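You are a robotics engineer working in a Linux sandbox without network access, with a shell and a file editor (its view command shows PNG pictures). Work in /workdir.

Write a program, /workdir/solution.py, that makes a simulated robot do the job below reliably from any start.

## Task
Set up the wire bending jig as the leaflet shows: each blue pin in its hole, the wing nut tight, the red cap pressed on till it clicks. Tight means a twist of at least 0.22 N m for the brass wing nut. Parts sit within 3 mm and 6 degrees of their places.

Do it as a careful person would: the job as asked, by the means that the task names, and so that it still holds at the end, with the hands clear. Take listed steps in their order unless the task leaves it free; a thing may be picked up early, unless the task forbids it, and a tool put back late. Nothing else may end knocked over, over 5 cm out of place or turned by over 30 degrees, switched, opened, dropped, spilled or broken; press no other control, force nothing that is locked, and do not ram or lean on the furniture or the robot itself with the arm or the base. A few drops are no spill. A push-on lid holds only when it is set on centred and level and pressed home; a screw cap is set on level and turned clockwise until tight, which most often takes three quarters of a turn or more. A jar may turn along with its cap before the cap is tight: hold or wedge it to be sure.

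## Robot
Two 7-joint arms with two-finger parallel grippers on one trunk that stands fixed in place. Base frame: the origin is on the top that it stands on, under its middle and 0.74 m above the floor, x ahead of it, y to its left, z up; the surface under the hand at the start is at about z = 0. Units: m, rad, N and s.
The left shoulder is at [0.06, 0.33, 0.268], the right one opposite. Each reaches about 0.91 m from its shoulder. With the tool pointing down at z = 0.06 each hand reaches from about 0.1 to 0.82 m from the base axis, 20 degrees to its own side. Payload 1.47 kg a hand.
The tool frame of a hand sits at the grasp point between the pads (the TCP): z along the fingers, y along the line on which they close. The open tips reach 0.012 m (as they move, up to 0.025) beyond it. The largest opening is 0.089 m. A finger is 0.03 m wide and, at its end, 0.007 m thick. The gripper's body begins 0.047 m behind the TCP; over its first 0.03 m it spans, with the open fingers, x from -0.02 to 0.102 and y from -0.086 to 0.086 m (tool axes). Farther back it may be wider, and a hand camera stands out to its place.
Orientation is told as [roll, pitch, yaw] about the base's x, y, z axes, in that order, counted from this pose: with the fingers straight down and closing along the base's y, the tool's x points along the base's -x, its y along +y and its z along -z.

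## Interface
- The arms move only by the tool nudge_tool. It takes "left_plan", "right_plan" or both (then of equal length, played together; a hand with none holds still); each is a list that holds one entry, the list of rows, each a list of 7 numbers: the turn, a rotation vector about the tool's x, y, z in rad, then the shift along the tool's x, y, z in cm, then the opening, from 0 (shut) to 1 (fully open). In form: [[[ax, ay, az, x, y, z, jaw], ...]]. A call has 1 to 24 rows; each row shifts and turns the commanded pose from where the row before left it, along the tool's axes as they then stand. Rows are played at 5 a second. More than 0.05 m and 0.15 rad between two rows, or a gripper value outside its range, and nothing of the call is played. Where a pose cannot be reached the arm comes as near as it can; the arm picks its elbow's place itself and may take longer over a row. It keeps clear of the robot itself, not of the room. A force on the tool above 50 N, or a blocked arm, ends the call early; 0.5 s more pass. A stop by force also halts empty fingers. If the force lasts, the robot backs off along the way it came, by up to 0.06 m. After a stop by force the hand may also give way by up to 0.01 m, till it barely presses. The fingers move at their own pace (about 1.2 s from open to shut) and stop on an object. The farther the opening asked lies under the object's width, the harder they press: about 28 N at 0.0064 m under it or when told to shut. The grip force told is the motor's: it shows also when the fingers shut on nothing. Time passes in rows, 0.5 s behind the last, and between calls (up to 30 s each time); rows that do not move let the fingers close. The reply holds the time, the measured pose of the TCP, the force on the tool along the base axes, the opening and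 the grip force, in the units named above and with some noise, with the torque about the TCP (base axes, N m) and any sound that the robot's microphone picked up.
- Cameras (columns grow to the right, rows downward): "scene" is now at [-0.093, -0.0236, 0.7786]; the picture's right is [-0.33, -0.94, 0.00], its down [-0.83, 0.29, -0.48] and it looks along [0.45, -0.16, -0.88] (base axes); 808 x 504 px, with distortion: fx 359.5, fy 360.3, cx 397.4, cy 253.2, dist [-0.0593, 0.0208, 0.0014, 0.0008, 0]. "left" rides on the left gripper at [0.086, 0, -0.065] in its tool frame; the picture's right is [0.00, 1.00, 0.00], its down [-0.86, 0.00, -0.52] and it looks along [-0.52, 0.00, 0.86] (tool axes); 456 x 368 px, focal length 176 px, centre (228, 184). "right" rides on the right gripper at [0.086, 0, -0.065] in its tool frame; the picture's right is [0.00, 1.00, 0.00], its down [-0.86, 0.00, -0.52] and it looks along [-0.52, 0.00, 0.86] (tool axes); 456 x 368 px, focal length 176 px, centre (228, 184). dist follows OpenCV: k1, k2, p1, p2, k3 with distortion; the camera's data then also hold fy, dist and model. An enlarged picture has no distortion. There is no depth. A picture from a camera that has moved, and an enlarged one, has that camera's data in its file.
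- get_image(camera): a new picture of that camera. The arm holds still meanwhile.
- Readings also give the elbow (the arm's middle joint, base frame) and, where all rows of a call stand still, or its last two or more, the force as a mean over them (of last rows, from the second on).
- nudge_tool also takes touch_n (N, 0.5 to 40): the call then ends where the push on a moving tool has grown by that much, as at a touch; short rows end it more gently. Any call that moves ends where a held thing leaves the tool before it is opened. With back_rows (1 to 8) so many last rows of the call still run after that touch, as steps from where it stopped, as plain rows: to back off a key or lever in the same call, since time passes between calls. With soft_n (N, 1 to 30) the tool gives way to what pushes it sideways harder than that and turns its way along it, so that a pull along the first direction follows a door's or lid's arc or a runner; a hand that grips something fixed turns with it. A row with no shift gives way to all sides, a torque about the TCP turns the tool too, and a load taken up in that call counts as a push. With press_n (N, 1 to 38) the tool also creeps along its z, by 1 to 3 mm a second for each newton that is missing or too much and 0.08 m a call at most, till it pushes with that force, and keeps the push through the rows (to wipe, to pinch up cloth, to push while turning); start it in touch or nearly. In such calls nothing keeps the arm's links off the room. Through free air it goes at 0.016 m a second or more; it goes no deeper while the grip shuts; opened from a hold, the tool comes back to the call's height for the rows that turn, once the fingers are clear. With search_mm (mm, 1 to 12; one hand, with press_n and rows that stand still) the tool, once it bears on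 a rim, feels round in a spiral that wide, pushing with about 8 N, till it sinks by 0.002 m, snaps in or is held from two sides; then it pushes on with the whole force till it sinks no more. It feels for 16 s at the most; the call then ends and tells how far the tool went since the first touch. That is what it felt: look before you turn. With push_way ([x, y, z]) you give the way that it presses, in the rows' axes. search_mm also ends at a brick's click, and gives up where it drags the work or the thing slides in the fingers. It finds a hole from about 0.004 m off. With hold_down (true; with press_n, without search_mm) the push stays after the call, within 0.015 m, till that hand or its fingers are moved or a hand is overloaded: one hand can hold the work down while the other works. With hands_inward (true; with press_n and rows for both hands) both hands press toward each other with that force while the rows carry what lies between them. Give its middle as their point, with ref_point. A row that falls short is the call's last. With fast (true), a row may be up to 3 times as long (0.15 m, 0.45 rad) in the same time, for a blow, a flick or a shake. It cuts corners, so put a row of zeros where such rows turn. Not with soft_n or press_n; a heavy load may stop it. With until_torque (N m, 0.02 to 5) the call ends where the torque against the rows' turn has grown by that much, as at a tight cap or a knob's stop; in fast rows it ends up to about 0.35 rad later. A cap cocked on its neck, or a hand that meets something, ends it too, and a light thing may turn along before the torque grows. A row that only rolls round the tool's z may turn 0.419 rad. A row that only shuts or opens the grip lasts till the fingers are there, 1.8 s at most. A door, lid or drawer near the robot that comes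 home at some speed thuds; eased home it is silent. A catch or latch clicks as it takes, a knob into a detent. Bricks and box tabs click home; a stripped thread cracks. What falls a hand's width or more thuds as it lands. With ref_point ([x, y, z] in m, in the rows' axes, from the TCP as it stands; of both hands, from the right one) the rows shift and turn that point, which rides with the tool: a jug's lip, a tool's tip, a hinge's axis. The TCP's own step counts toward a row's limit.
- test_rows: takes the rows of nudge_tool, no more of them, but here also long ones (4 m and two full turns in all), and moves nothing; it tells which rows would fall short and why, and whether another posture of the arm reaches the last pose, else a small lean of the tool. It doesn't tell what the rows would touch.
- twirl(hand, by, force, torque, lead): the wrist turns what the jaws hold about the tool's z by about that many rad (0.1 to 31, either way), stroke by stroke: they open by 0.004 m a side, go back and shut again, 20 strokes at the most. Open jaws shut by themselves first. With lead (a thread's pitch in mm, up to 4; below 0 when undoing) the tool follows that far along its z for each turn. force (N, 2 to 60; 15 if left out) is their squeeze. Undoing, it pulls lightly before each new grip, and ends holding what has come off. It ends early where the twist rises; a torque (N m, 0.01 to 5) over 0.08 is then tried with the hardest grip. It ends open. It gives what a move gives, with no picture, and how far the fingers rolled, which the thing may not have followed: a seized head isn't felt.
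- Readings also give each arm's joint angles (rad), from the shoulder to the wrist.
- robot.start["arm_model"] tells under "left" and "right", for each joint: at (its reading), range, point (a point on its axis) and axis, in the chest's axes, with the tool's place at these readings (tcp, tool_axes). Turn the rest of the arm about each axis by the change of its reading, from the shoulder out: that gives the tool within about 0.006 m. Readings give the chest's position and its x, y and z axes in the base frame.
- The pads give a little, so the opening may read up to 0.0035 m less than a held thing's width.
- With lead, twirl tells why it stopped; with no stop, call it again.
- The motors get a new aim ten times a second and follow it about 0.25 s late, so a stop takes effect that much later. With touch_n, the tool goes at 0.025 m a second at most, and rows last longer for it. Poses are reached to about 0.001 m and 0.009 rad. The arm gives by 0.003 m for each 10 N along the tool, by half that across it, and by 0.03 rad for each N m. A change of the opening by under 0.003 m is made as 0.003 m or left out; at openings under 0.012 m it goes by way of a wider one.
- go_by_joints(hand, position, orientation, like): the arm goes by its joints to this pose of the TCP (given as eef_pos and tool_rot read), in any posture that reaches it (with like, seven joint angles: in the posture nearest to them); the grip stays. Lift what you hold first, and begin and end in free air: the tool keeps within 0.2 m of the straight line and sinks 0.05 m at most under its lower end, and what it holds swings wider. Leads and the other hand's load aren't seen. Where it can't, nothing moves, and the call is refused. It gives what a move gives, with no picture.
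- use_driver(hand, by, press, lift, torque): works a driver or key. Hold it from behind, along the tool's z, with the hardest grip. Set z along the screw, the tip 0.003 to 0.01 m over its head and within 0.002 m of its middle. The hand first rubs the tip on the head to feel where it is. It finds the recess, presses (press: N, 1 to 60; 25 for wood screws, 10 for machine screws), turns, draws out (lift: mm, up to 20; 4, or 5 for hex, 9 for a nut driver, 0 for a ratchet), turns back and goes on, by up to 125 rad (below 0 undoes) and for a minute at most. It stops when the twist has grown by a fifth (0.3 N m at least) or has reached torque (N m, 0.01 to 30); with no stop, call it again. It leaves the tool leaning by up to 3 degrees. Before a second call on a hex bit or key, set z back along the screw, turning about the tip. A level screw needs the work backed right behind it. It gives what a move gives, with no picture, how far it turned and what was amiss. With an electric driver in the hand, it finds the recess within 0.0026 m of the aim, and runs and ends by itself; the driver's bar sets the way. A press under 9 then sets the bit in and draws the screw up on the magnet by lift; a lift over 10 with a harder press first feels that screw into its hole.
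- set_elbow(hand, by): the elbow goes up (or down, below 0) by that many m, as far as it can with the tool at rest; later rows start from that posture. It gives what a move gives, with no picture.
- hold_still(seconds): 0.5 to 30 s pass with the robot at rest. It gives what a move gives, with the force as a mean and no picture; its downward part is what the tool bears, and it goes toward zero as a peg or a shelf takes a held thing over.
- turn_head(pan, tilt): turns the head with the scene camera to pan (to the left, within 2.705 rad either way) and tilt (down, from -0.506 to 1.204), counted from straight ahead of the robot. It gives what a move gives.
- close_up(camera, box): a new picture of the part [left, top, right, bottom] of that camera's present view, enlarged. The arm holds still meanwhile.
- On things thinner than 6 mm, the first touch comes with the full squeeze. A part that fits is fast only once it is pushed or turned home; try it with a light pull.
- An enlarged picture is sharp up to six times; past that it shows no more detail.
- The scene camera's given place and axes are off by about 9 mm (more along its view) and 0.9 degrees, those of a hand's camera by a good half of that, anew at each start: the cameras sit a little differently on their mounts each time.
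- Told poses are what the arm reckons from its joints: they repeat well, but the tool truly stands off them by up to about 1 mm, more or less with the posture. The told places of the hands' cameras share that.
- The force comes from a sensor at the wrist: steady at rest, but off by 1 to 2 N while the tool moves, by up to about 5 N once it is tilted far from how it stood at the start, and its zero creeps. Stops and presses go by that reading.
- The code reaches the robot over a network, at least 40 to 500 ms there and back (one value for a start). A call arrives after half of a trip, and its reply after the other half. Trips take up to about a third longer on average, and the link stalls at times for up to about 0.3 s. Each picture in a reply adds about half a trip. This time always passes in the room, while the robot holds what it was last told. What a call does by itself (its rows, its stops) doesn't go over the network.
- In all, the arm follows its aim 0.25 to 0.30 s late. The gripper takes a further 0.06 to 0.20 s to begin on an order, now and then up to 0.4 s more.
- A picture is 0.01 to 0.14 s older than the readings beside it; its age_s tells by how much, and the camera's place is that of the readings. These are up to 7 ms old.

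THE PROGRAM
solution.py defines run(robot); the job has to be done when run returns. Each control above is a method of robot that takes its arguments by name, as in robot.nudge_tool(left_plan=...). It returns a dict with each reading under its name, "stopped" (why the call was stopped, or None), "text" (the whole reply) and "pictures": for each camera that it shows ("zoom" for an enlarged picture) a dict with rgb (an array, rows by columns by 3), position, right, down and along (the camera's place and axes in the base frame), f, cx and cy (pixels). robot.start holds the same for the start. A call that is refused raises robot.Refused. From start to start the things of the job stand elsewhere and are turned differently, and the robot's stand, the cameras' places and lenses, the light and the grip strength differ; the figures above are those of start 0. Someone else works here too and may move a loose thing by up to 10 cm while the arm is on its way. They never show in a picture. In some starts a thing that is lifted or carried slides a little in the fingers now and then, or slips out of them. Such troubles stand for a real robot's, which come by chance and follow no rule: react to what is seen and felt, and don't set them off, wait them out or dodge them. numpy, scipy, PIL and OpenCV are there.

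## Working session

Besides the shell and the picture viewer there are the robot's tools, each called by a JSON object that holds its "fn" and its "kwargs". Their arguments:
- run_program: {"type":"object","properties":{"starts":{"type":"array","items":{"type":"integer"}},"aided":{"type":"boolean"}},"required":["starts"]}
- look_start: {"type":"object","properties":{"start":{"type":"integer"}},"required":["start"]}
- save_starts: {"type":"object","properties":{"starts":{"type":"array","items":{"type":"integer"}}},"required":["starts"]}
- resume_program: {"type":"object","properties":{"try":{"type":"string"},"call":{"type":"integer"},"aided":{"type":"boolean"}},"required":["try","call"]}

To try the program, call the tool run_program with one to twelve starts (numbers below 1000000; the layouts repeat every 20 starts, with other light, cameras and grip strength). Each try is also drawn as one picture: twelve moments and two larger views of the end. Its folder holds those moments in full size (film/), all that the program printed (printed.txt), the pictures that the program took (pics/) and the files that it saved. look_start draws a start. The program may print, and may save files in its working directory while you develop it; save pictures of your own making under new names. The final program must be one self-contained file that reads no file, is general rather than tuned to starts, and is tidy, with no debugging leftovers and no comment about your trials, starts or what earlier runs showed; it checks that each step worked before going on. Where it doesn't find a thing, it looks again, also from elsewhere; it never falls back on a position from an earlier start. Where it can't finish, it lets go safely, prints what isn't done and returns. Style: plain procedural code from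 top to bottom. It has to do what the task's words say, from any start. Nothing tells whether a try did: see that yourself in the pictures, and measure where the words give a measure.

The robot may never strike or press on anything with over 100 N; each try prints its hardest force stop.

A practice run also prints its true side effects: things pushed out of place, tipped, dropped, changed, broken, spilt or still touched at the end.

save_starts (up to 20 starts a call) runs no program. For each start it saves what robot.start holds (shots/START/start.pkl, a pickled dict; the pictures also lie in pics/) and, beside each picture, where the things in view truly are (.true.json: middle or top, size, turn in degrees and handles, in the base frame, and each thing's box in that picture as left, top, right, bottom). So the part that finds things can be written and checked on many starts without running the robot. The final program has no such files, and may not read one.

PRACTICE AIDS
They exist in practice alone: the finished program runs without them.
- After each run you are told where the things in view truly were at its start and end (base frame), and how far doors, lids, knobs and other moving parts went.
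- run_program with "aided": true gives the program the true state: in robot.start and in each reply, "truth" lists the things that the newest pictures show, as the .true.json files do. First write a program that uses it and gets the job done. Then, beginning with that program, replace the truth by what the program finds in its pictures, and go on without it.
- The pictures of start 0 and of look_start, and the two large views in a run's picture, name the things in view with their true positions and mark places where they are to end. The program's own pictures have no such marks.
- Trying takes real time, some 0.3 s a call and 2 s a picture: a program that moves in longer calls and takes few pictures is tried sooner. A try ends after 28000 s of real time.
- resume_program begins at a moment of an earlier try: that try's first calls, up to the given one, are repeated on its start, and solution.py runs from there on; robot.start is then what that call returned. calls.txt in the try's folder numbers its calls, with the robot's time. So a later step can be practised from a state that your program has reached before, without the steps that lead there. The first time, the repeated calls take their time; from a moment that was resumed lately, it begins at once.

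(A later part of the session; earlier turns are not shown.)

{"fn": "run_program", "kwargs": {"starts": [30,31,32,33,34,35,36,37,38,39], "aided": true}}

```text
start 30: the program ran to its end; ended at 69 s after 46 calls; force stops 0; side effects: none; picture: runs/016_start30/film.png
truly, at the start (base frame, m): blue forming pin middle [0.376, 0.363, 0.034], turned 27.0 degrees; blue forming pin middle [0.493, 0.271, 0.034], turned -16.0 degrees; blue forming pin middle [0.468, 0.482, 0.006], turned -177.0 degrees; blue forming pin middle [0.494, 0.176, 0.034], turned -40.0 degrees; blue forming pin middle [0.495, 0.223, 0.034], turned 38.0 degrees; large black former middle [0.317, 0.389, 0.022], turned -75.0 degrees; small brass former middle [0.194, 0.156, 0.008], turned -21.0 degrees; yellow stop block middle [0.352, 0.2, 0.029], turned -80.0 degrees; green clamp bar middle [0.174, -0.223, 0.008], turned -92.0 degrees; white pivot collar middle [0.271, -0.09, 0.019], turned 124.0 degrees; bending lever middle [0.45, -0.245, 0.028], turned 0.0 degrees; brass wing nut middle [0.287, -0.261, 0.022], turned -80.0 degrees; red pivot cap middle [0.317, -0.11, 0.022], turned -46.0 degrees; drilled jig plate middle [0.385, 0.03, 0.041], turned -90.0 degrees; bending jig work board middle [0.365, 0.03, 0.014], turned -90.0 degrees; bending jig leaflet middle [0.639, 0.012, 0.133], turned -92.0 degrees
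truly, at the end (base frame, m): blue forming pin middle [0.376, 0.363, 0.034], turned 27.0 degrees; blue forming pin middle [0.493, 0.271, 0.034], turned -16.0 degrees; blue forming pin middle [0.468, 0.482, 0.006], turned -177.0 degrees; blue forming pin middle [0.494, 0.176, 0.034], turned -40.0 degrees; blue forming pin middle [0.495, 0.223, 0.034], turned 38.0 degrees; large black former middle [0.256, 0.373, 0.022], turned -39.0 degrees; large black former middle [0.317, 0.389, 0.022], turned -75.0 degrees; small brass former middle [0.194, 0.156, 0.008], turned -21.0 degrees; yellow stop block middle [0.352, 0.2, 0.029], turned -80.0 degrees; green clamp bar middle [0.174, -0.223, 0.008], turned -92.0 degrees; white pivot collar middle [0.271, -0.09, 0.019], turned 124.0 degrees; bending lever middle [0.45, -0.245, 0.028], turned 0.0 degrees; brass wing nut middle [0.287, -0.261, 0.022], turned -80.0 degrees; red pivot cap middle [0.317, -0.11, 0.022], turned -46.0 degrees

start 31: the program ran to its end; ended at 66 s after 47 calls; force stops 0; side effects: none; picture: runs/016_start31/film.png
truly, at the start (base frame, m): blue forming pin middle [0.497, 0.233, 0.034], turned 61.0 degrees; blue forming pin middle [0.49, 0.314, 0.034], turned 40.0 degrees; blue forming pin middle [0.376, 0.067, 0.034], turned 99.0 degrees; blue forming pin middle [0.409, 0.151, 0.034], turned 150.0 degrees; blue forming pin middle [0.493, -0.145, 0.034], turned -56.0 degrees; large black former middle [0.357, 0.22, 0.022], turned -91.0 degrees; large black former middle [0.24, -0.071, 0.022], turned -126.0 degrees; small brass former middle [0.256, 0.298, 0.022], turned -141.0 degrees; yellow stop block middle [0.183, 0.241, 0.015], turned 89.0 degrees; green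 clamp bar middle [0.237, -0.274, 0.022], turned 75.0 degrees; white pivot collar middle [0.348, -0.379, 0.019], turned 105.0 degrees; bending lever middle [0.45, -0.345, 0.028], turned 0.0 degrees; brass wing nut middle [0.177, -0.327, 0.008], turned -68.0 degrees; red pivot cap middle [0.314, -0.253, 0.022], turned -60.0 degrees; drilled jig plate middle [0.385, -0.07, 0.041], turned -90.0 degrees; bending jig work board middle [0.365, -0.07, 0.014], turned -90.0 degrees
truly, at the end (base frame, m): blue forming pin middle [0.497, 0.233, 0.034], turned 61.0 degrees; blue forming pin middle [0.49, 0.314, 0.034], turned 40.0 degrees; blue forming pin middle [0.376, 0.067, 0.034], turned 99.0 degrees; blue forming pin middle [0.409, 0.151, 0.034], turned 150.0 degrees; blue forming pin middle [0.493, -0.145, 0.034], turned -56.0 degrees; large black former middle [0.357, 0.22, 0.022], turned -91.0 degrees; large black former middle [0.24, -0.071, 0.022], turned -126.0 degrees; small brass former middle [0.256, 0.298, 0.022], turned -141.0 degrees; yellow stop block middle [0.183, 0.241, 0.015], turned 89.0 degrees; green clamp bar middle [0.237, -0.274, 0.022], turned 75.0 degrees; white pivot collar middle [0.348, -0.379, 0.019], turned 105.0 degrees; bending lever middle [0.45, -0.345, 0.028], turned 0.0 degrees; brass wing nut middle [0.177, -0.327, 0.008], turned -68.0 degrees; red pivot cap middle [0.314, -0.253, 0.022], turned -60.0 degrees

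start 32: the program ran to its end; ended at 87 s after 46 calls; force stops 0; side effects: none; picture: runs/016_start32/film.png
truly, at the start (base frame, m): blue forming pin middle [0.511, 0.305, 0.034], turned -4.0 degrees; blue forming pin middle [0.476, 0.313, 0.034], turned 31.0 degrees; blue forming pin middle [0.375, 0.391, 0.034], turned -139.0 degrees; blue forming pin middle [0.462, 0.159, 0.034], turned 99.0 degrees; blue forming pin middle [0.495, 0.201, 0.034], turned 178.0 degrees; large black former middle [0.281, 0.381, 0.022], turned 116.0 degrees; large black former middle [0.331, 0.188, 0.022], turned -140.0 degrees; small brass former middle [0.202, 0.088, 0.008], turned -78.0 degrees; yellow stop block middle [0.309, 0.247, 0.029], turned 25.0 degrees; green clamp bar middle [0.245, -0.311, 0.022], turned 125.0 degrees; white pivot collar middle [0.322, -0.155, 0.019], turned 95.0 degrees; bending lever middle [0.45, -0.245, 0.028], turned 0.0 degrees; brass wing nut middle [0.202, -0.176, 0.01], turned 159.0 degrees; red pivot cap middle [0.234, -0.114, 0.022], turned -45.0 degrees; bending jig leaflet middle [0.632, 0.136, 0.133], turned -89.0 degrees; drilled jig plate middle [0.385, 0.03, 0.041], turned -90.0 degrees
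truly, at the end (base frame, m): blue forming pin middle [0.511, 0.305, 0.034], turned -4.0 degrees; blue forming pin middle [0.476, 0.313, 0.034], turned 31.0 degrees; blue forming pin middle [0.375, 0.391, 0.034], turned -139.0 degrees; blue forming pin middle [0.462, 0.159, 0.034], turned 99.0 degrees; blue forming pin middle [0.495, 0.201, 0.034], turned 178.0 degrees; large black former middle [0.281, 0.381, 0.022], turned 116.0 degrees; large black former middle [0.331, 0.188, 0.022], turned -140.0 degrees; small brass former middle [0.202, 0.088, 0.008], turned -78.0 degrees; yellow stop block middle [0.309, 0.247, 0.029], turned 25.0 degrees; green clamp bar middle [0.245, -0.311, 0.022], turned 125.0 degrees; white pivot collar middle [0.322, -0.155, 0.019], turned 95.0 degrees; bending lever middle [0.45, -0.245, 0.028], turned 0.0 degrees; brass wing nut middle [0.202, -0.176, 0.01], turned 159.0 degrees; red pivot cap middle [0.234, -0.114, 0.022], turned -45.0 degrees

start 33: the program ran to its end; ended at 75 s after 46 calls; force stops 0; side effects: none; picture: runs/016_start33/film.png
truly, at the start (base frame, m): blue forming pin middle [0.497, 0.307, 0.034], turned -18.0 degrees; blue forming pin middle [0.44, 0.438, 0.034], turned -103.0 degrees; blue forming pin middle [0.386, 0.354, 0.034], turned 116.0 degrees; blue forming pin middle [0.535, 0.003, 0.013], turned -26.0 degrees; blue forming pin middle [0.415, 0.183, 0.034], turned -161.0 degrees; large black former middle [0.266, 0.093, 0.022], turned -114.0 degrees; large black former middle [0.352, 0.219, 0.022], turned 147.0 degrees; small brass former middle [0.182, 0.238, 0.008], turned -17.0 degrees; yellow stop block middle [0.354, 0.392, 0.029], turned 77.0 degrees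; green clamp bar middle [0.227, -0.246, 0.022], turned -68.0 degrees; white pivot collar middle [0.37, -0.219, 0.019], turned 81.0 degrees; bending lever middle [0.45, -0.245, 0.028], turned 0.0 degrees; brass wing nut middle [0.174, -0.308, 0.008], turned -103.0 degrees; red pivot cap middle [0.226, -0.099, 0.022], turned -97.0 degrees; drilled jig plate middle [0.385, 0.03, 0.041], turned -90.0 degrees; bending jig work board middle [0.365, 0.03, 0.014], turned -90.0 degrees
truly, at the end (base frame, m): blue forming pin middle [0.497, 0.307, 0.034], turned -18.0 degrees; blue forming pin middle [0.44, 0.438, 0.034], turned -103.0 degrees; blue forming pin middle [0.386, 0.354, 0.034], turned 116.0 degrees; blue forming pin middle [0.535, 0.003, 0.013], turned -26.0 degrees; blue forming pin middle [0.415, 0.183, 0.034], turned -161.0 degrees; large black former middle [0.266, 0.093, 0.022], turned -114.0 degrees; large black former middle [0.352, 0.219, 0.022], turned 147.0 degrees; small brass former middle [0.182, 0.238, 0.008], turned -17.0 degrees; yellow stop block middle [0.354, 0.392, 0.029], turned 77.0 degrees; green clamp bar middle [0.227, -0.246, 0.022], turned -68.0 degrees; white pivot collar middle [0.37, -0.219, 0.019], turned 81.0 degrees; bending lever middle [0.45, -0.245, 0.028], turned 0.0 degrees; brass wing nut middle [0.174, -0.308, 0.008], turned -103.0 degrees; red pivot cap middle [0.226, -0.099, 0.022], turned -97.0 degrees

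start 34: the program ran to its end; ended at 73 s after 48 calls; force stops 0; side effects: none; picture: runs/016_start34/film.png
truly, at the start (base frame, m): blue forming pin middle [0.343, 0.276, 0.034], turned 84.0 degrees; blue forming pin middle [0.369, 0.377, 0.034], turned -80.0 degrees; blue forming pin middle [0.29, 0.536, 0.014], turned -46.0 degrees; blue forming pin middle [0.455, 0.241, 0.034], turned -84.0 degrees; blue forming pin middle [0.399, -0.054, 0.034], turned 88.0 degrees; large black former middle [0.152, 0.378, 0.015], turned -75.0 degrees; large black former middle [0.224, 0.213, 0.022], turned -170.0 degrees; small brass former middle [0.208, 0.081, 0.022], turned 180.0 degrees; yellow stop block middle [0.274, 0.344, 0.029], turned 79.0 degrees; green clamp bar middle [0.12, -0.129, 0.008], turned 17.0 degrees; white pivot collar middle [0.329, -0.215, 0.019], turned 104.0 degrees; bending lever middle [0.4, -0.195, 0.028], turned 0.0 degrees; brass wing nut middle [0.157, -0.22, 0.01], turned 67.0 degrees; red pivot cap middle [0.242, -0.083, 0.022], turned -88.0 degrees; bending jig leaflet middle [0.584, 0.08, 0.133], turned -89.0 degrees; drilled jig plate middle [0.335, 0.08, 0.041], turned -90.0 degrees
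truly, at the end (base frame, m): blue forming pin middle [0.343, 0.276, 0.034], turned 84.0 degrees; blue forming pin middle [0.369, 0.377, 0.034], turned -80.0 degrees; blue forming pin middle [0.29, 0.536, 0.014], turned -46.0 degrees; blue forming pin middle [0.455, 0.241, 0.034], turned -84.0 degrees; blue forming pin middle [0.399, -0.054, 0.034], turned 88.0 degrees; large black former middle [0.152, 0.378, 0.015], turned -75.0 degrees; large black former middle [0.224, 0.213, 0.022], turned -170.0 degrees; small brass former middle [0.208, 0.081, 0.022], turned 180.0 degrees; yellow stop block middle [0.274, 0.344, 0.029], turned 79.0 degrees; green clamp bar middle [0.12, -0.129, 0.008], turned 17.0 degrees; white pivot collar middle [0.329, -0.215, 0.019], turned 104.0 degrees; bending lever middle [0.4, -0.195, 0.028], turned 0.0 degrees; brass wing nut middle [0.157, -0.22, 0.01], turned 67.0 degrees; red pivot cap middle [0.242, -0.083, 0.022], turned -88.0 degrees; orange work t-shirt middle [0.304, 0.658, 0.04], its own corners (two of the hem, then the upper outer ends) [[0.306, 0.776, 0.007], [0.315, 0.64, 0.001], [0.197, 0.757, 0.005], [0.37, 0.737, 0.001]], the middle of its top edge [0.288, 0.532, 0.004], 13% lying open

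start 35: the program ran to its end; ended at 59 s after 46 calls; force stops 0; side effects: none; picture: runs/016_start35/film.png
truly, at the start (base frame, m): blue forming pin middle [0.537, 0.252, 0.006], turned 87.0 degrees; blue forming pin middle [0.456, 0.303, 0.034], turned -60.0 degrees; blue forming pin middle [0.482, 0.208, 0.034], turned -100.0 degrees; blue forming pin middle [0.514, 0.107, 0.034], turned -78.0 degrees; blue forming pin middle [0.437, 0.03, 0.034], turned -105.0 degrees; large black former middle [0.339, 0.036, 0.022], turned -123.0 degrees; large black former middle [0.357, 0.218, 0.022], turned -96.0 degrees; small brass former middle [0.222, -0.141, 0.022], turned 115.0 degrees; yellow stop block middle [0.268, 0.1, 0.03], turned -48.0 degrees; green clamp bar middle [0.157, -0.346, 0.008], turned -80.0 degrees; white pivot collar middle [0.363, -0.483, 0.019], turned 19.0 degrees; bending lever middle [0.45, -0.395, 0.028], turned 0.0 degrees; brass wing nut middle [0.198, -0.424, 0.008], turned -150.0 degrees; red pivot cap middle [0.261, -0.524, 0.022], turned 28.0 degrees; drilled jig plate middle [0.385, -0.12, 0.041], turned -90.0 degrees; bending jig work board middle [0.365, -0.12, 0.014], turned -90.0 degrees
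truly, at the end (base frame, m): blue forming pin middle [0.537, 0.252, 0.006], turned 87.0 degrees; blue forming pin middle [0.456, 0.303, 0.034], turned -60.0 degrees; blue forming pin middle [0.482, 0.208, 0.034], turned -100.0 degrees; blue forming pin middle [0.514, 0.107, 0.034], turned -78.0 degrees; blue forming pin middle [0.437, 0.03, 0.034], turned -105.0 degrees; large black former middle [0.339, 0.036, 0.022], turned -123.0 degrees; large black former middle [0.357, 0.218, 0.022], turned -96.0 degrees; small brass former middle [0.222, -0.141, 0.022], turned 115.0 degrees; yellow stop block middle [0.268, 0.1, 0.03], turned -48.0 degrees; green clamp bar middle [0.157, -0.346, 0.008], turned -80.0 degrees; white pivot collar middle [0.363, -0.483, 0.019], turned 19.0 degrees; bending lever middle [0.45, -0.395, 0.028], turned 0.0 degrees; brass wing nut middle [0.198, -0.424, 0.008], turned -150.0 degrees; red pivot cap middle [0.261, -0.524, 0.022], turned 28.0 degrees

start 36: the program ran to its end; ended at 76 s after 47 calls; force stops 0; side effects: none; picture: runs/016_start36/film.png
truly, at the start (base frame, m): blue forming pin middle [0.39, 0.154, 0.034], turned 14.0 degrees; blue forming pin middle [0.489, 0.264, 0.034], turned -21.0 degrees; blue forming pin middle [0.491, 0.378, 0.034], turned -43.0 degrees; blue forming pin middle [0.401, 0.187, 0.034], turned -112.0 degrees; blue forming pin middle [0.409, 0.111, 0.034], turned 138.0 degrees; large black former middle [0.222, 0.074, 0.022], turned 78.0 degrees; large black former middle [0.235, 0.148, 0.022], turned -90.0 degrees; small brass former middle [0.325, 0.147, 0.022], turned 170.0 degrees; yellow stop block middle [0.307, 0.35, 0.029], turned -151.0 degrees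; green clamp bar middle [0.276, -0.333, 0.022], turned -50.0 degrees; white pivot collar middle [0.393, -0.398, 0.019], turned -152.0 degrees; bending lever middle [0.45, -0.295, 0.028], turned 0.0 degrees; brass wing nut middle [0.172, -0.282, 0.008], turned 64.0 degrees; red pivot cap middle [0.351, -0.285, 0.022], turned 83.0 degrees; drilled jig plate middle [0.385, -0.02, 0.041], turned -90.0 degrees; bending jig work board middle [0.365, -0.02, 0.014], turned -90.0 degrees
truly, at the end (base frame, m): blue forming pin middle [0.39, 0.154, 0.034], turned 14.0 degrees; blue forming pin middle [0.489, 0.264, 0.034], turned -21.0 degrees; blue forming pin middle [0.491, 0.378, 0.034], turned -43.0 degrees; blue forming pin middle [0.401, 0.187, 0.034], turned -112.0 degrees; blue forming pin middle [0.409, 0.111, 0.034], turned 138.0 degrees; large black former middle [0.222, 0.074, 0.022], turned 78.0 degrees; large black former middle [0.235, 0.148, 0.022], turned -90.0 degrees; small brass former middle [0.325, 0.147, 0.022], turned 170.0 degrees; yellow stop block middle [0.307, 0.35, 0.029], turned -151.0 degrees; green clamp bar middle [0.276, -0.333, 0.022], turned -50.0 degrees; white pivot collar middle [0.393, -0.398, 0.019], turned -152.0 degrees; bending lever middle [0.45, -0.295, 0.028], turned 0.0 degrees; brass wing nut middle [0.172, -0.282, 0.008], turned 64.0 degrees; red pivot cap middle [0.351, -0.285, 0.022], turned 83.0 degrees

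start 37: the program ran to its end; ended at 67 s after 47 calls; force stops 0; side effects: none; picture: runs/016_start37/film.png
truly, at the start (base frame, m): blue forming pin middle [0.384, 0.303, 0.034], turned -135.0 degrees; blue forming pin middle [0.375, 0.193, 0.034], turned -137.0 degrees; blue forming pin middle [0.41, 0.405, 0.034], turned 26.0 degrees; blue forming pin middle [0.422, 0.216, 0.034], turned 112.0 degrees; blue forming pin middle [0.535, 0.118, 0.013], turned -74.0 degrees; large black former middle [0.205, 0.361, 0.016], turned 57.0 degrees; large black former middle [0.256, 0.13, 0.022], turned 1.0 degrees; small brass former middle [0.19, 0.266, 0.008], turned -129.0 degrees; yellow stop block middle [0.299, 0.238, 0.029], turned 126.0 degrees; green clamp bar middle [0.188, -0.275, 0.009], turned -20.0 degrees; white pivot collar middle [0.19, -0.144, 0.005], turned 151.0 degrees; bending lever middle [0.45, -0.245, 0.028], turned 0.0 degrees; brass wing nut middle [0.294, -0.252, 0.022], turned 93.0 degrees; red pivot cap middle [0.173, -0.059, 0.008], turned 30.0 degrees; drilled jig plate middle [0.385, 0.03, 0.041], turned -90.0 degrees; bending jig leaflet middle [0.645, 0.03, 0.133], turned -90.0 degrees
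truly, at the end (base frame, m): blue forming pin middle [0.384, 0.303, 0.034], turned -135.0 degrees; blue forming pin middle [0.375, 0.193, 0.034], turned -137.0 degrees; blue forming pin middle [0.41, 0.405, 0.034], turned 26.0 degrees; blue forming pin middle [0.422, 0.216, 0.034], turned 112.0 degrees; blue forming pin middle [0.535, 0.118, 0.013], turned -74.0 degrees; large black former middle [0.205, 0.361, 0.016], turned 57.0 degrees; large black former middle [0.256, 0.13, 0.022], turned 1.0 degrees; small brass former middle [0.19, 0.266, 0.008], turned -129.0 degrees; yellow stop block middle [0.299, 0.238, 0.029], turned 126.0 degrees; green clamp bar middle [0.188, -0.275, 0.009], turned -20.0 degrees; white pivot collar middle [0.19, -0.144, 0.005], turned 151.0 degrees; bending lever middle [0.45, -0.245, 0.028], turned 0.0 degrees; brass wing nut middle [0.294, -0.252, 0.022], turned 93.0 degrees; red pivot cap middle [0.173, -0.059, 0.008], turned 30.0 degrees

start 38: the program ran to its end; ended at 70 s after 47 calls; force stops 0; side effects: none; picture: runs/016_start38/film.png
truly, at the start (base frame, m): blue forming pin middle [0.355, 0.456, 0.034], turned 53.0 degrees; blue forming pin middle [0.494, 0.434, 0.034], turned 127.0 degrees; blue forming pin middle [0.418, 0.32, 0.034], turned 149.0 degrees; blue forming pin middle [0.541, 0.263, 0.02], turned 116.0 degrees; blue forming pin middle [0.496, 0.175, 0.034], turned 70.0 degrees; large black former middle [0.244, 0.399, 0.022], turned 71.0 degrees; large black former middle [0.2, 0.05, 0.014], turned -118.0 degrees; small brass former middle [0.253, 0.159, 0.022], turned 73.0 degrees; yellow stop block middle [0.328, 0.345, 0.029], turned -96.0 degrees; green clamp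 bar middle [0.161, -0.279, 0.008], turned 20.0 degrees; white pivot collar middle [0.218, -0.343, 0.019], turned 120.0 degrees; bending lever middle [0.45, -0.245, 0.028], turned 0.0 degrees; brass wing nut middle [0.2, -0.175, 0.01], turned -9.0 degrees; red pivot cap middle [0.409, -0.194, 0.022], turned -76.0 degrees; drilled jig plate middle [0.385, 0.03, 0.041], turned -90.0 degrees; bending jig work board middle [0.365, 0.03, 0.014], turned -90.0 degrees
truly, at the end (base frame, m): blue forming pin middle [0.355, 0.456, 0.034], turned 53.0 degrees; blue forming pin middle [0.494, 0.434, 0.034], turned 127.0 degrees; blue forming pin middle [0.418, 0.32, 0.034], turned 149.0 degrees; blue forming pin middle [0.541, 0.263, 0.02], turned 116.0 degrees; blue forming pin middle [0.496, 0.175, 0.034], turned 70.0 degrees; large black former middle [0.244, 0.399, 0.022], turned 71.0 degrees; large black former middle [0.2, 0.05, 0.014], turned -118.0 degrees; small brass former middle [0.253, 0.159, 0.022], turned 73.0 degrees; yellow stop block middle [0.328, 0.345, 0.029], turned -96.0 degrees; green clamp bar middle [0.161, -0.279, 0.008], turned 20.0 degrees; white pivot collar middle [0.218, -0.343, 0.019], turned 120.0 degrees; bending lever middle [0.45, -0.245, 0.028], turned 0.0 degrees; brass wing nut middle [0.2, -0.175, 0.01], turned -9.0 degrees; red pivot cap middle [0.409, -0.194, 0.022], turned -76.0 degrees

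start 39: the program ran to its end; ended at 65 s after 47 calls; force stops 0; side effects: none; picture: runs/016_start39/film.png
truly, at the start (base frame, m): blue forming pin middle [0.399, 0.279, 0.034], turned -105.0 degrees; blue forming pin middle [0.376, 0.162, 0.034], turned 97.0 degrees; blue forming pin middle [0.436, 0.445, 0.034], turned -35.0 degrees; blue forming pin middle [0.526, 0.262, 0.02], turned -19.0 degrees; blue forming pin middle [0.479, 0.211, 0.034], turned -90.0 degrees; large black former middle [0.203, 0.239, 0.015], turned -171.0 degrees; large black former middle [0.315, 0.289, 0.022], turned -135.0 degrees; small brass former middle [0.196, 0.299, 0.008], turned -178.0 degrees; yellow stop block middle [0.22, 0.05, 0.029], turned -171.0 degrees; green clamp bar middle [0.294, -0.271, 0.022], turned 138.0 degrees; white pivot collar middle [0.36, -0.348, 0.019], turned 131.0 degrees; bending lever middle [0.45, -0.245, 0.028], turned 0.0 degrees; brass wing nut middle [0.197, -0.279, 0.008], turned -47.0 degrees; red pivot cap middle [0.337, -0.152, 0.022], turned 1.0 degrees; drilled jig plate middle [0.385, 0.03, 0.041], turned -90.0 degrees; bending jig work board middle [0.365, 0.03, 0.014], turned -90.0 degrees
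truly, at the end (base frame, m): blue forming pin middle [0.399, 0.279, 0.034], turned -105.0 degrees; blue forming pin middle [0.376, 0.162, 0.034], turned 97.0 degrees; blue forming pin middle [0.436, 0.445, 0.034], turned -35.0 degrees; blue forming pin middle [0.526, 0.262, 0.02], turned -19.0 degrees; blue forming pin middle [0.479, 0.211, 0.034], turned -90.0 degrees; large black former middle [0.203, 0.239, 0.015], turned -171.0 degrees; large black former middle [0.315, 0.289, 0.022], turned -135.0 degrees; small brass former middle [0.196, 0.299, 0.008], turned -178.0 degrees; yellow stop block middle [0.22, 0.05, 0.029], turned -171.0 degrees; green clamp bar middle [0.294, -0.271, 0.022], turned 138.0 degrees; white pivot collar middle [0.36, -0.348, 0.019], turned 131.0 degrees; bending lever middle [0.45, -0.245, 0.028], turned 0.0 degrees; brass wing nut middle [0.197, -0.279, 0.008], turned -47.0 degrees; red pivot cap middle [0.337, -0.152, 0.022], turned 1.0 degrees
```

```bash
cd /workdir && ls . src dev runs | head -120 && wc -l src/*
```

```text
.:
dev
pics
runs
shots
solution.py
src
start0
truth20.txt

dev:
__pycache__
base.py
cal.pkl
fits.pkl
harness.py
lib.py
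mont.py
sol_survey.py
t1.py
t2.py
t3.py
t_cal.py
t_cal2.py
t_dims.py
t_fit.py
t_fix.py
v_geom.py
v_parts.py
v_pic.py
v_search.py

runs:
002_start3
003_start3
004_start0
004_start1
004_start2
004_start23
004_start4
004_start5
005_start3
006_start11
007_start11
008_start5
008_start7
009_start3
010_start1
011_start1
012_start1
013_start21
014_start21
015_start20
015_start21
015_start22
015_start23
015_start24
015_start25
015_start26
015_start27
015_start28
015_start29
016_start30
016_start31
016_start32
016_start33
016_start34
016_start35
016_start36
016_start37
016_start38
016_start39

src:
s1_geom.py
s2_jig.py
s3_pic.py
s4_search.py
s5_arm.py
s6_move.py
s7_look.py
  155 src/s1_geom.py
  119 src/s2_jig.py
  232 src/s3_pic.py
  104 src/s4_search.py
  163 src/s5_arm.py
  139 src/s6_move.py
  133 src/s7_look.py
 1045 total
```

```bash
cd /workdir && cat src/s1_geom.py src/s2_jig.py
```

```text
"""Set up the wire bending jig as its leaflet shows, with either hand, one part at a time."""

from functools import lru_cache

import cv2
import numpy as np
from scipy.optimize import least_squares
from scipy.spatial import ConvexHull, cKDTree
from scipy.spatial.transform import Rotation

MM = 0.001
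UP = np.array([0.0, 0.0, 1.0])
HANDS = ("left", "right")


# ---------------------------------------------------------------- poses (4 x 4, singly or in stacks)

def turn(vector):
    return Rotation.from_rotvec(vector).as_matrix()


def turn_of(matrix):
    return Rotation.from_matrix(matrix).as_rotvec()


def about(axis, angle):
    return turn(np.multiply.outer(angle, np.eye(3)["xyz".index(axis)]))


def pose(place=(0, 0, 0), axes=np.eye(3)):
    frame = np.zeros(np.broadcast_shapes(np.shape(place)[:-1], np.shape(axes)[:-2]) + (4, 4))
    frame[..., :3, :3], frame[..., :3, 3], frame[..., 3, 3] = axes, place, 1
    return frame


def inverse(frame):
    return pose(-frame[:3, :3].T @ frame[:3, 3], frame[:3, :3].T)


def apply(frame, points):
    turned = np.asarray(points) @ np.swapaxes(frame[..., :3, :3], -1, -2)
    return turned + (frame[:3, 3] if frame.ndim == 2 else frame[:, None, :3, 3])


def shifted(frame, by):
    return pose(frame[..., :3, 3] + by, frame[..., :3, :3])


def length(vector):
    return np.linalg.norm(vector, axis=-1)


def unit(vector):
    return vector / np.maximum(length(vector), 1e-12)[..., None]


def apart(a, b):
    return length(a[..., :3, 3] - b[..., :3, 3])


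def angle_between(a, b):
    return np.arccos(np.clip((unit(a) * unit(b)).sum(-1), -1, 1))


def ramp(values, low, high):
    return np.clip((values - low) / (high - low), 0, 1)


def grid(*ticks):
    return np.stack(np.meshgrid(*ticks, indexing="ij"), -1).reshape(-1, len(ticks)).astype(float)


def sphere_points(count):
    index = np.arange(count) + 0.5
    z, around = 1 - 2 * index / count, np.pi * (1 + 5 ** 0.5) * index
    return np.c_[np.sqrt(1 - z * z) * np.cos(around), np.sqrt(1 - z * z) * np.sin(around), z]


# ---------------------------------------------------------------- convex solids (sizes given in mm)

def box(xs, ys, zs, bevel=0.0):
    corners = [grid(*[(a, b) if i == full else (a + bevel, b - bevel) for i, (a, b) in enumerate((xs, ys, zs))])
               for full in range(3)]
    return np.unique(np.vstack(corners), axis=0) * MM


def circle(radius, z, x=0.0, y=0.0, count=32):
    around = np.arange(count) * 2 * np.pi / count
    return np.c_[x + radius * np.cos(around), y + radius * np.sin(around), np.full(count, z)] * MM


def rod(radius, low, high, bevel=0.0, x=0.0, y=0.0):
    levels = [(radius - bevel, low), (radius, low + bevel), (radius, high - bevel), (radius - bevel, high)]
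    return np.vstack([circle(r, z, x, y) for r, z in levels])


def faces(corners):
    return np.unique(ConvexHull(corners).equations.round(7), axis=0)


def skin(corners, spacing):
    """Points over the edges and face diagonals of a solid, about spacing (m) apart."""
    ends = np.unique(np.sort(ConvexHull(corners).simplices[:, [0, 1, 1, 2, 2, 0]].reshape(-1, 2)), axis=0)
    points = np.vstack([corners] + [np.linspace(a, b, int(length(b - a) / spacing) + 2) for a, b in corners[ends]])
    return points[np.unique(np.round(points * 2 / spacing), axis=0, return_index=True)[1]]


def ray_spans(planes, points, directions):
    """Where each ray enters and leaves a solid, shrunk a trifle."""
    depth = points @ planes[:, :3].T + planes[:, 3] + 0.05 * MM
    rate = directions @ planes[:, :3].T
    reach = -depth / np.where(np.abs(rate) < 1e-9, 1e-9, rate)
    return np.where(rate <= -1e-9, reach, -9).max(1), np.where(rate > -1e-9, reach, 9).min(1)


def shape(solids, bores=(), plain=(), spacing=1.5):
    """Edge samples of a union of solids. A bore's rim is (radius, z, x, y, facing, solid);
    the solids listed in plain lack the part's paint."""
    rows = []
    for number, corners in enumerate(solids):
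        hull = ConvexHull(corners)
        for face, others in enumerate(hull.neighbors):
            for opposite, other in enumerate(others):
                n1, n2 = hull.equations[face, :3], hull.equations[other, :3]
                if other < face or n1 @ n2 > 0.9999:
                    continue
                a, b = corners[np.delete(hull.simplices[face], opposite)]
                count = max(1, round(length(b - a) / (spacing * MM)))
                rows += [[*(a + (b - a) * (k + 0.5) / count), *unit(b - a), *n1, *n2,
                          n1 @ n2 < 0.8, number, length(b - a) / count] for k in range(count)]
    for radius, z, x, y, facing, number in bores:
        for point in circle(radius, z, x, y, 20):
            along = unit(np.cross(UP, point - np.array([x, y, z]) * MM))
            rows.append([*point, *along, *(UP * facing), *(UP * facing), True, number, radius * MM * np.pi / 10])
    rows = np.array(rows, float)
    owner = rows[:, 13].astype(int)
    return dict(solids=solids, planes=[faces(corners) for corners in solids], plain=plain,
                at=rows[:, 0:3], along=rows[:, 3:6], n1=rows[:, 6:9], n2=rows[:, 9:12], sharp=rows[:, 12] > 0,
                owner=owner, length=rows[:, 14], painted=~np.isin(owner, plain),
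                skin=np.vstack([skin(corners, 6 * MM) for corners in solids]), corners=np.vstack(solids),
                radius=length(np.vstack(solids)).max())


def visible_edges(model, eye):
    """The edge samples seen from eye, and which of them border on the background."""
    toward = unit(eye - model["at"])
    front1, front2 = (model["n1"] * toward).sum(1) > 0, (model["n2"] * toward).sum(1) > 0
    index = np.flatnonzero((front1 != front2) | (front1 & model["sharp"]))
    seen, outline = np.ones(len(index), bool), (front1 != front2)[index]
    for number, planes in enumerate(model["planes"] if len(model["planes"]) > 1 else []):
        enter, leave = ray_spans(planes, model["at"][index], toward[index])
        hit = (enter < leave) & (model["owner"][index] != number)
        seen &= ~(hit & (leave > 0))
        outline &= ~hit
    return index[seen], outline[seen]


# ---------------------------------------------------------------- the jig, from the middle of the plate's top

def hole(row, column):
    """A place of the plate's grid as the leaflet shows it from above: rows from the back, columns from the left."""
    return np.array([60 - 30 * row, 90 - 30 * column, 0]) * MM


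HOLE_RADIUS = 6.35 * MM
HOLES = np.array([hole(row, column) for row in range(5) for column in range(5) if (row, column) != (4, 1)])
BLANKS = np.array([hole(row + 0.5, column + 0.5) for row in range(4) for column in range(4)]
                  + [hole(row, 5) for row in range(5)])
STUD = hole(4, 1)
POST = np.array([50, -80, 0]) * MM
PLATE_TOP, BOARD_TOP = 36 * MM, 14 * MM
FIXTURES = [
    box((-80, 80), (-110, 110), (-22, 0)),                      # plate
    rod(6, 0, 31, 1.2, 50, -80), rod(4, 0, 21, 0.5, -60, 60),   # post and stud
    box((-67, -53), (-93, -67), (0, 22)),                       # cradle of the lever
    box((-170, 130), (-430, 430), (-36, -22)),                  # board
    box((-96, -80), (-50, 50), (-22, -14)), box((80, 96), (-50, 50), (-22, -14)),
    box((-50, 50), (-122, 122), (-22, -14)),                    # cleats
    box((48, 82), (168, 402), (-22, -8)), box((-132, -98), (238, 302), (-22, -8)),
    box((-132, -98), (-247, -183), (-22, -8)),                  # racks
    box((40, 90), (-231, -221), (-22, -14)), box((40, 90), (-320, -310), (-22, -14)),   # rests of the lever
    box((360, 560), (-1100, 1100), (-36, 1500)),                # wall behind the bench
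]


# ---------------------------------------------------------------- the parts

def ring(radius, height):
    rims = [(r, side * z, 0, 0, side, 0) for side in (1, -1) for r, z in ((7.2, height / 2), (6.35, height / 2 - 0.85))]
    return shape([rod(radius, -height / 2, height / 2, 0.5)], rims)


def wing(side):
    outline = [(5.3, -5.1), (17.2, 0), (20.1, 5.4), (20, 11.8), (16.2, 14.9), (12, 14), (9.9, 10), (6.3, 3.5)]
    return np.array([(side * x, y, z) for x, z in outline for y in (-1.8, 1.8)]) * MM


def grip(axis, width, *patches, cost=0.0):
    """A way to hold a part: the line the pads close on, its width there and the patches they must all bear on (mm)."""
    return dict(axis=unit(np.array(axis, float)), width=width * MM, patches=[patch * MM for patch in patches], cost=cost)


def ticks(half, middle=0.0):
    return middle + np.linspace(-half, half, int(half) + 1)


def round_grips(radius, half, bore=0.0):
    across = grip((0, 1, 0), 2 * radius, grid([0], [0], ticks(half)))
    rim = circle((radius + bore) / 2, 0, count=24) / MM
    return [across] + ([grip((0, 0, 1), 2 * half + 1, rim[rim[:, 0] > 3], rim[rim[:, 0] < -3], cost=1.0)] if bore else [])


ON_SIDE = about("y", np.pi / 2)
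PARTS = {
    "pin": dict(shape([rod(6, -20, 20, 1.5)]), paint="blue", symmetry="ends", grips=round_grips(6, 18.5)),
    "black former": dict(ring(15, 16), paint="black", symmetry="ends", grips=round_grips(15, 7.5, 7.2)),
    "brass former": dict(ring(11, 16), paint="brass", symmetry="ends", grips=round_grips(11, 7.5, 7.2)),
    "collar": dict(ring(13, 10), paint="white", symmetry="ends", grips=round_grips(13, 4.5, 7.2)),
    "cap": dict(shape([np.vstack([circle(10, -8), circle(11, -7), circle(11, 6), circle(8, 8)])],
                      [(7.7, -8, 0, 0, -1, 0), (6.1, -6.4, 0, 0, -1, 0)]),
                paint="red", symmetry="round", grips=round_grips(11, 6.5)),
    "block": dict(shape([box((-8.9, 8.9), (-23.8, 23.8), (-8.9, 8.9))] + [rod(6, -21, -8.9, 1.2, 0, y) for y in (-15, 15)],
                        plain=(1, 2)), paint="yellow", symmetry="half",
                  grips=[grip((1, 0, 0), 18, *[grid([0], [y], ticks(8)) for y in (-8, 8)]),
                         grip((0, 1, 0), 48, *[grid([x], [0], ticks(8)) for x in (-3, 3)], cost=0.5)]),
    "bar": dict(shape([box((-25.9, 25.9), (-9.9, 9.9), (-6.4, 6.4)), rod(6, -16.4, -6.4, 1.2, 16, 0)],
                      [(4.5, side * 6.4, -14, 0, side, 0) for side in (1, -1)], plain=(1,)), paint="green", symmetry="none",
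                grips=[grip((0, 1, 0), 20, *[grid([x], [0], ticks(6)) for x in (-8, 8)]),
                       grip((1, 0, 0), 52, *[grid([0], [y], ticks(6)) for y in (-3, 3)], cost=0.5)]),
    "nut": dict(shape([rod(8.4, -6, 6, 0.5), wing(1), wing(-1)], [(5, side * 6, 0, 0, side, 0) for side in (1, -1)]),
                paint="brass", symmetry="half",
                grips=[grip((1, 0, 0), 40, grid([0], [-1.5, 1.5], ticks(3, 8.6))),
                       grip((0, 1, 0), 17, grid([0], [0], ticks(5.5)))]),
    "lever": dict(shape([rod(14, -6, 6, 0.5), box((-125, -12), (-6, 6), (-5, 5.5)), box((-165, -122), (-8.75, 8.75), (-6, 6), 2)],
                        [(7.2, 6 * side, 0, 0, side, 0) for side in (1, -1)], plain=(0, 1), spacing=2.5),
                  paint="red", symmetry="none", grips=[grip((0, 1, 0), 12, *[grid([x], [0], ticks(5)) for x in (-66, -50)])]),
}


# ---------------------------------------------------------------- the gripper, in the tool's frame

WIDEST = 89 * MM
LENS = pose(np.array([86, 0, -64.5]) * MM, about("y", -0.5445) @ about("z", np.pi / 2))
BODY = [np.vstack([box((-20, 20), (-53, 53), (-100, -47)), box((-38, 38), (-38, 38), (-150, -110))]),
        box((-57, -20), (-30, 30), (-138, -95)), box((66, 102), (-16, 16), (-85, -47)),
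        np.vstack([box((66, 90), (-14, 14), (-85, -75)), box((30, 45), (-14, 14), (-150, -125))]),
        circle(46, -150, count=10).tolist() + circle(46, -200, count=10).tolist()]


def fingertip(opening):
    """How far the tips reach beyond the TCP."""
    return np.sqrt((55 * MM) ** 2 - (opening / 2 - 9 * MM) ** 2) - 30 * MM


def finger_solids(opening):
    """The two pads, then the links behind them."""
    inner, tip = opening / MM / 2, fingertip(opening) / MM
    bone = [(inner, tip - 46), (inner, tip - 12), (inner + 7, tip - 6), (inner + 16, tip - 16), (inner + 18, tip - 38), (inner + 33, tip - 58)]
    knuckle = [(inner + 5, tip - 46), (inner + 33, tip - 58), (51 + 0.8 * inner, -50 - 0.56 * inner), (35, -95), (10, -75)]
    solids = [box((-15, 15), (inner, inner + 7), (tip - 40, tip))]
    solids += [np.array([(x, y, z) for y, z in outline for x in (-half, half)]) * MM for outline, half in ((bone, 9), (knuckle, 14))]
    return [solid * [1, side, 1] for solid in solids for side in (1, -1)]


@lru_cache(None)
def gripper_points(*openings):
    """Points over the gripper at these openings, and the room (m) that each needs under it."""
    pads, links = [], [skin(np.array(solid), 14 * MM) for solid in BODY]
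    for opening in openings:
        solids = finger_solids(opening)
        pads += [skin(solid, 7 * MM) for solid in solids[:2]]
        links += [skin(solid, 12 * MM) for solid in solids[2:]]
    pads, links = np.vstack(pads), np.vstack(links)
    return np.vstack([pads, links]), np.r_[np.full(len(pads), 1.3 * MM), np.full(len(links), 3 * MM)]
```

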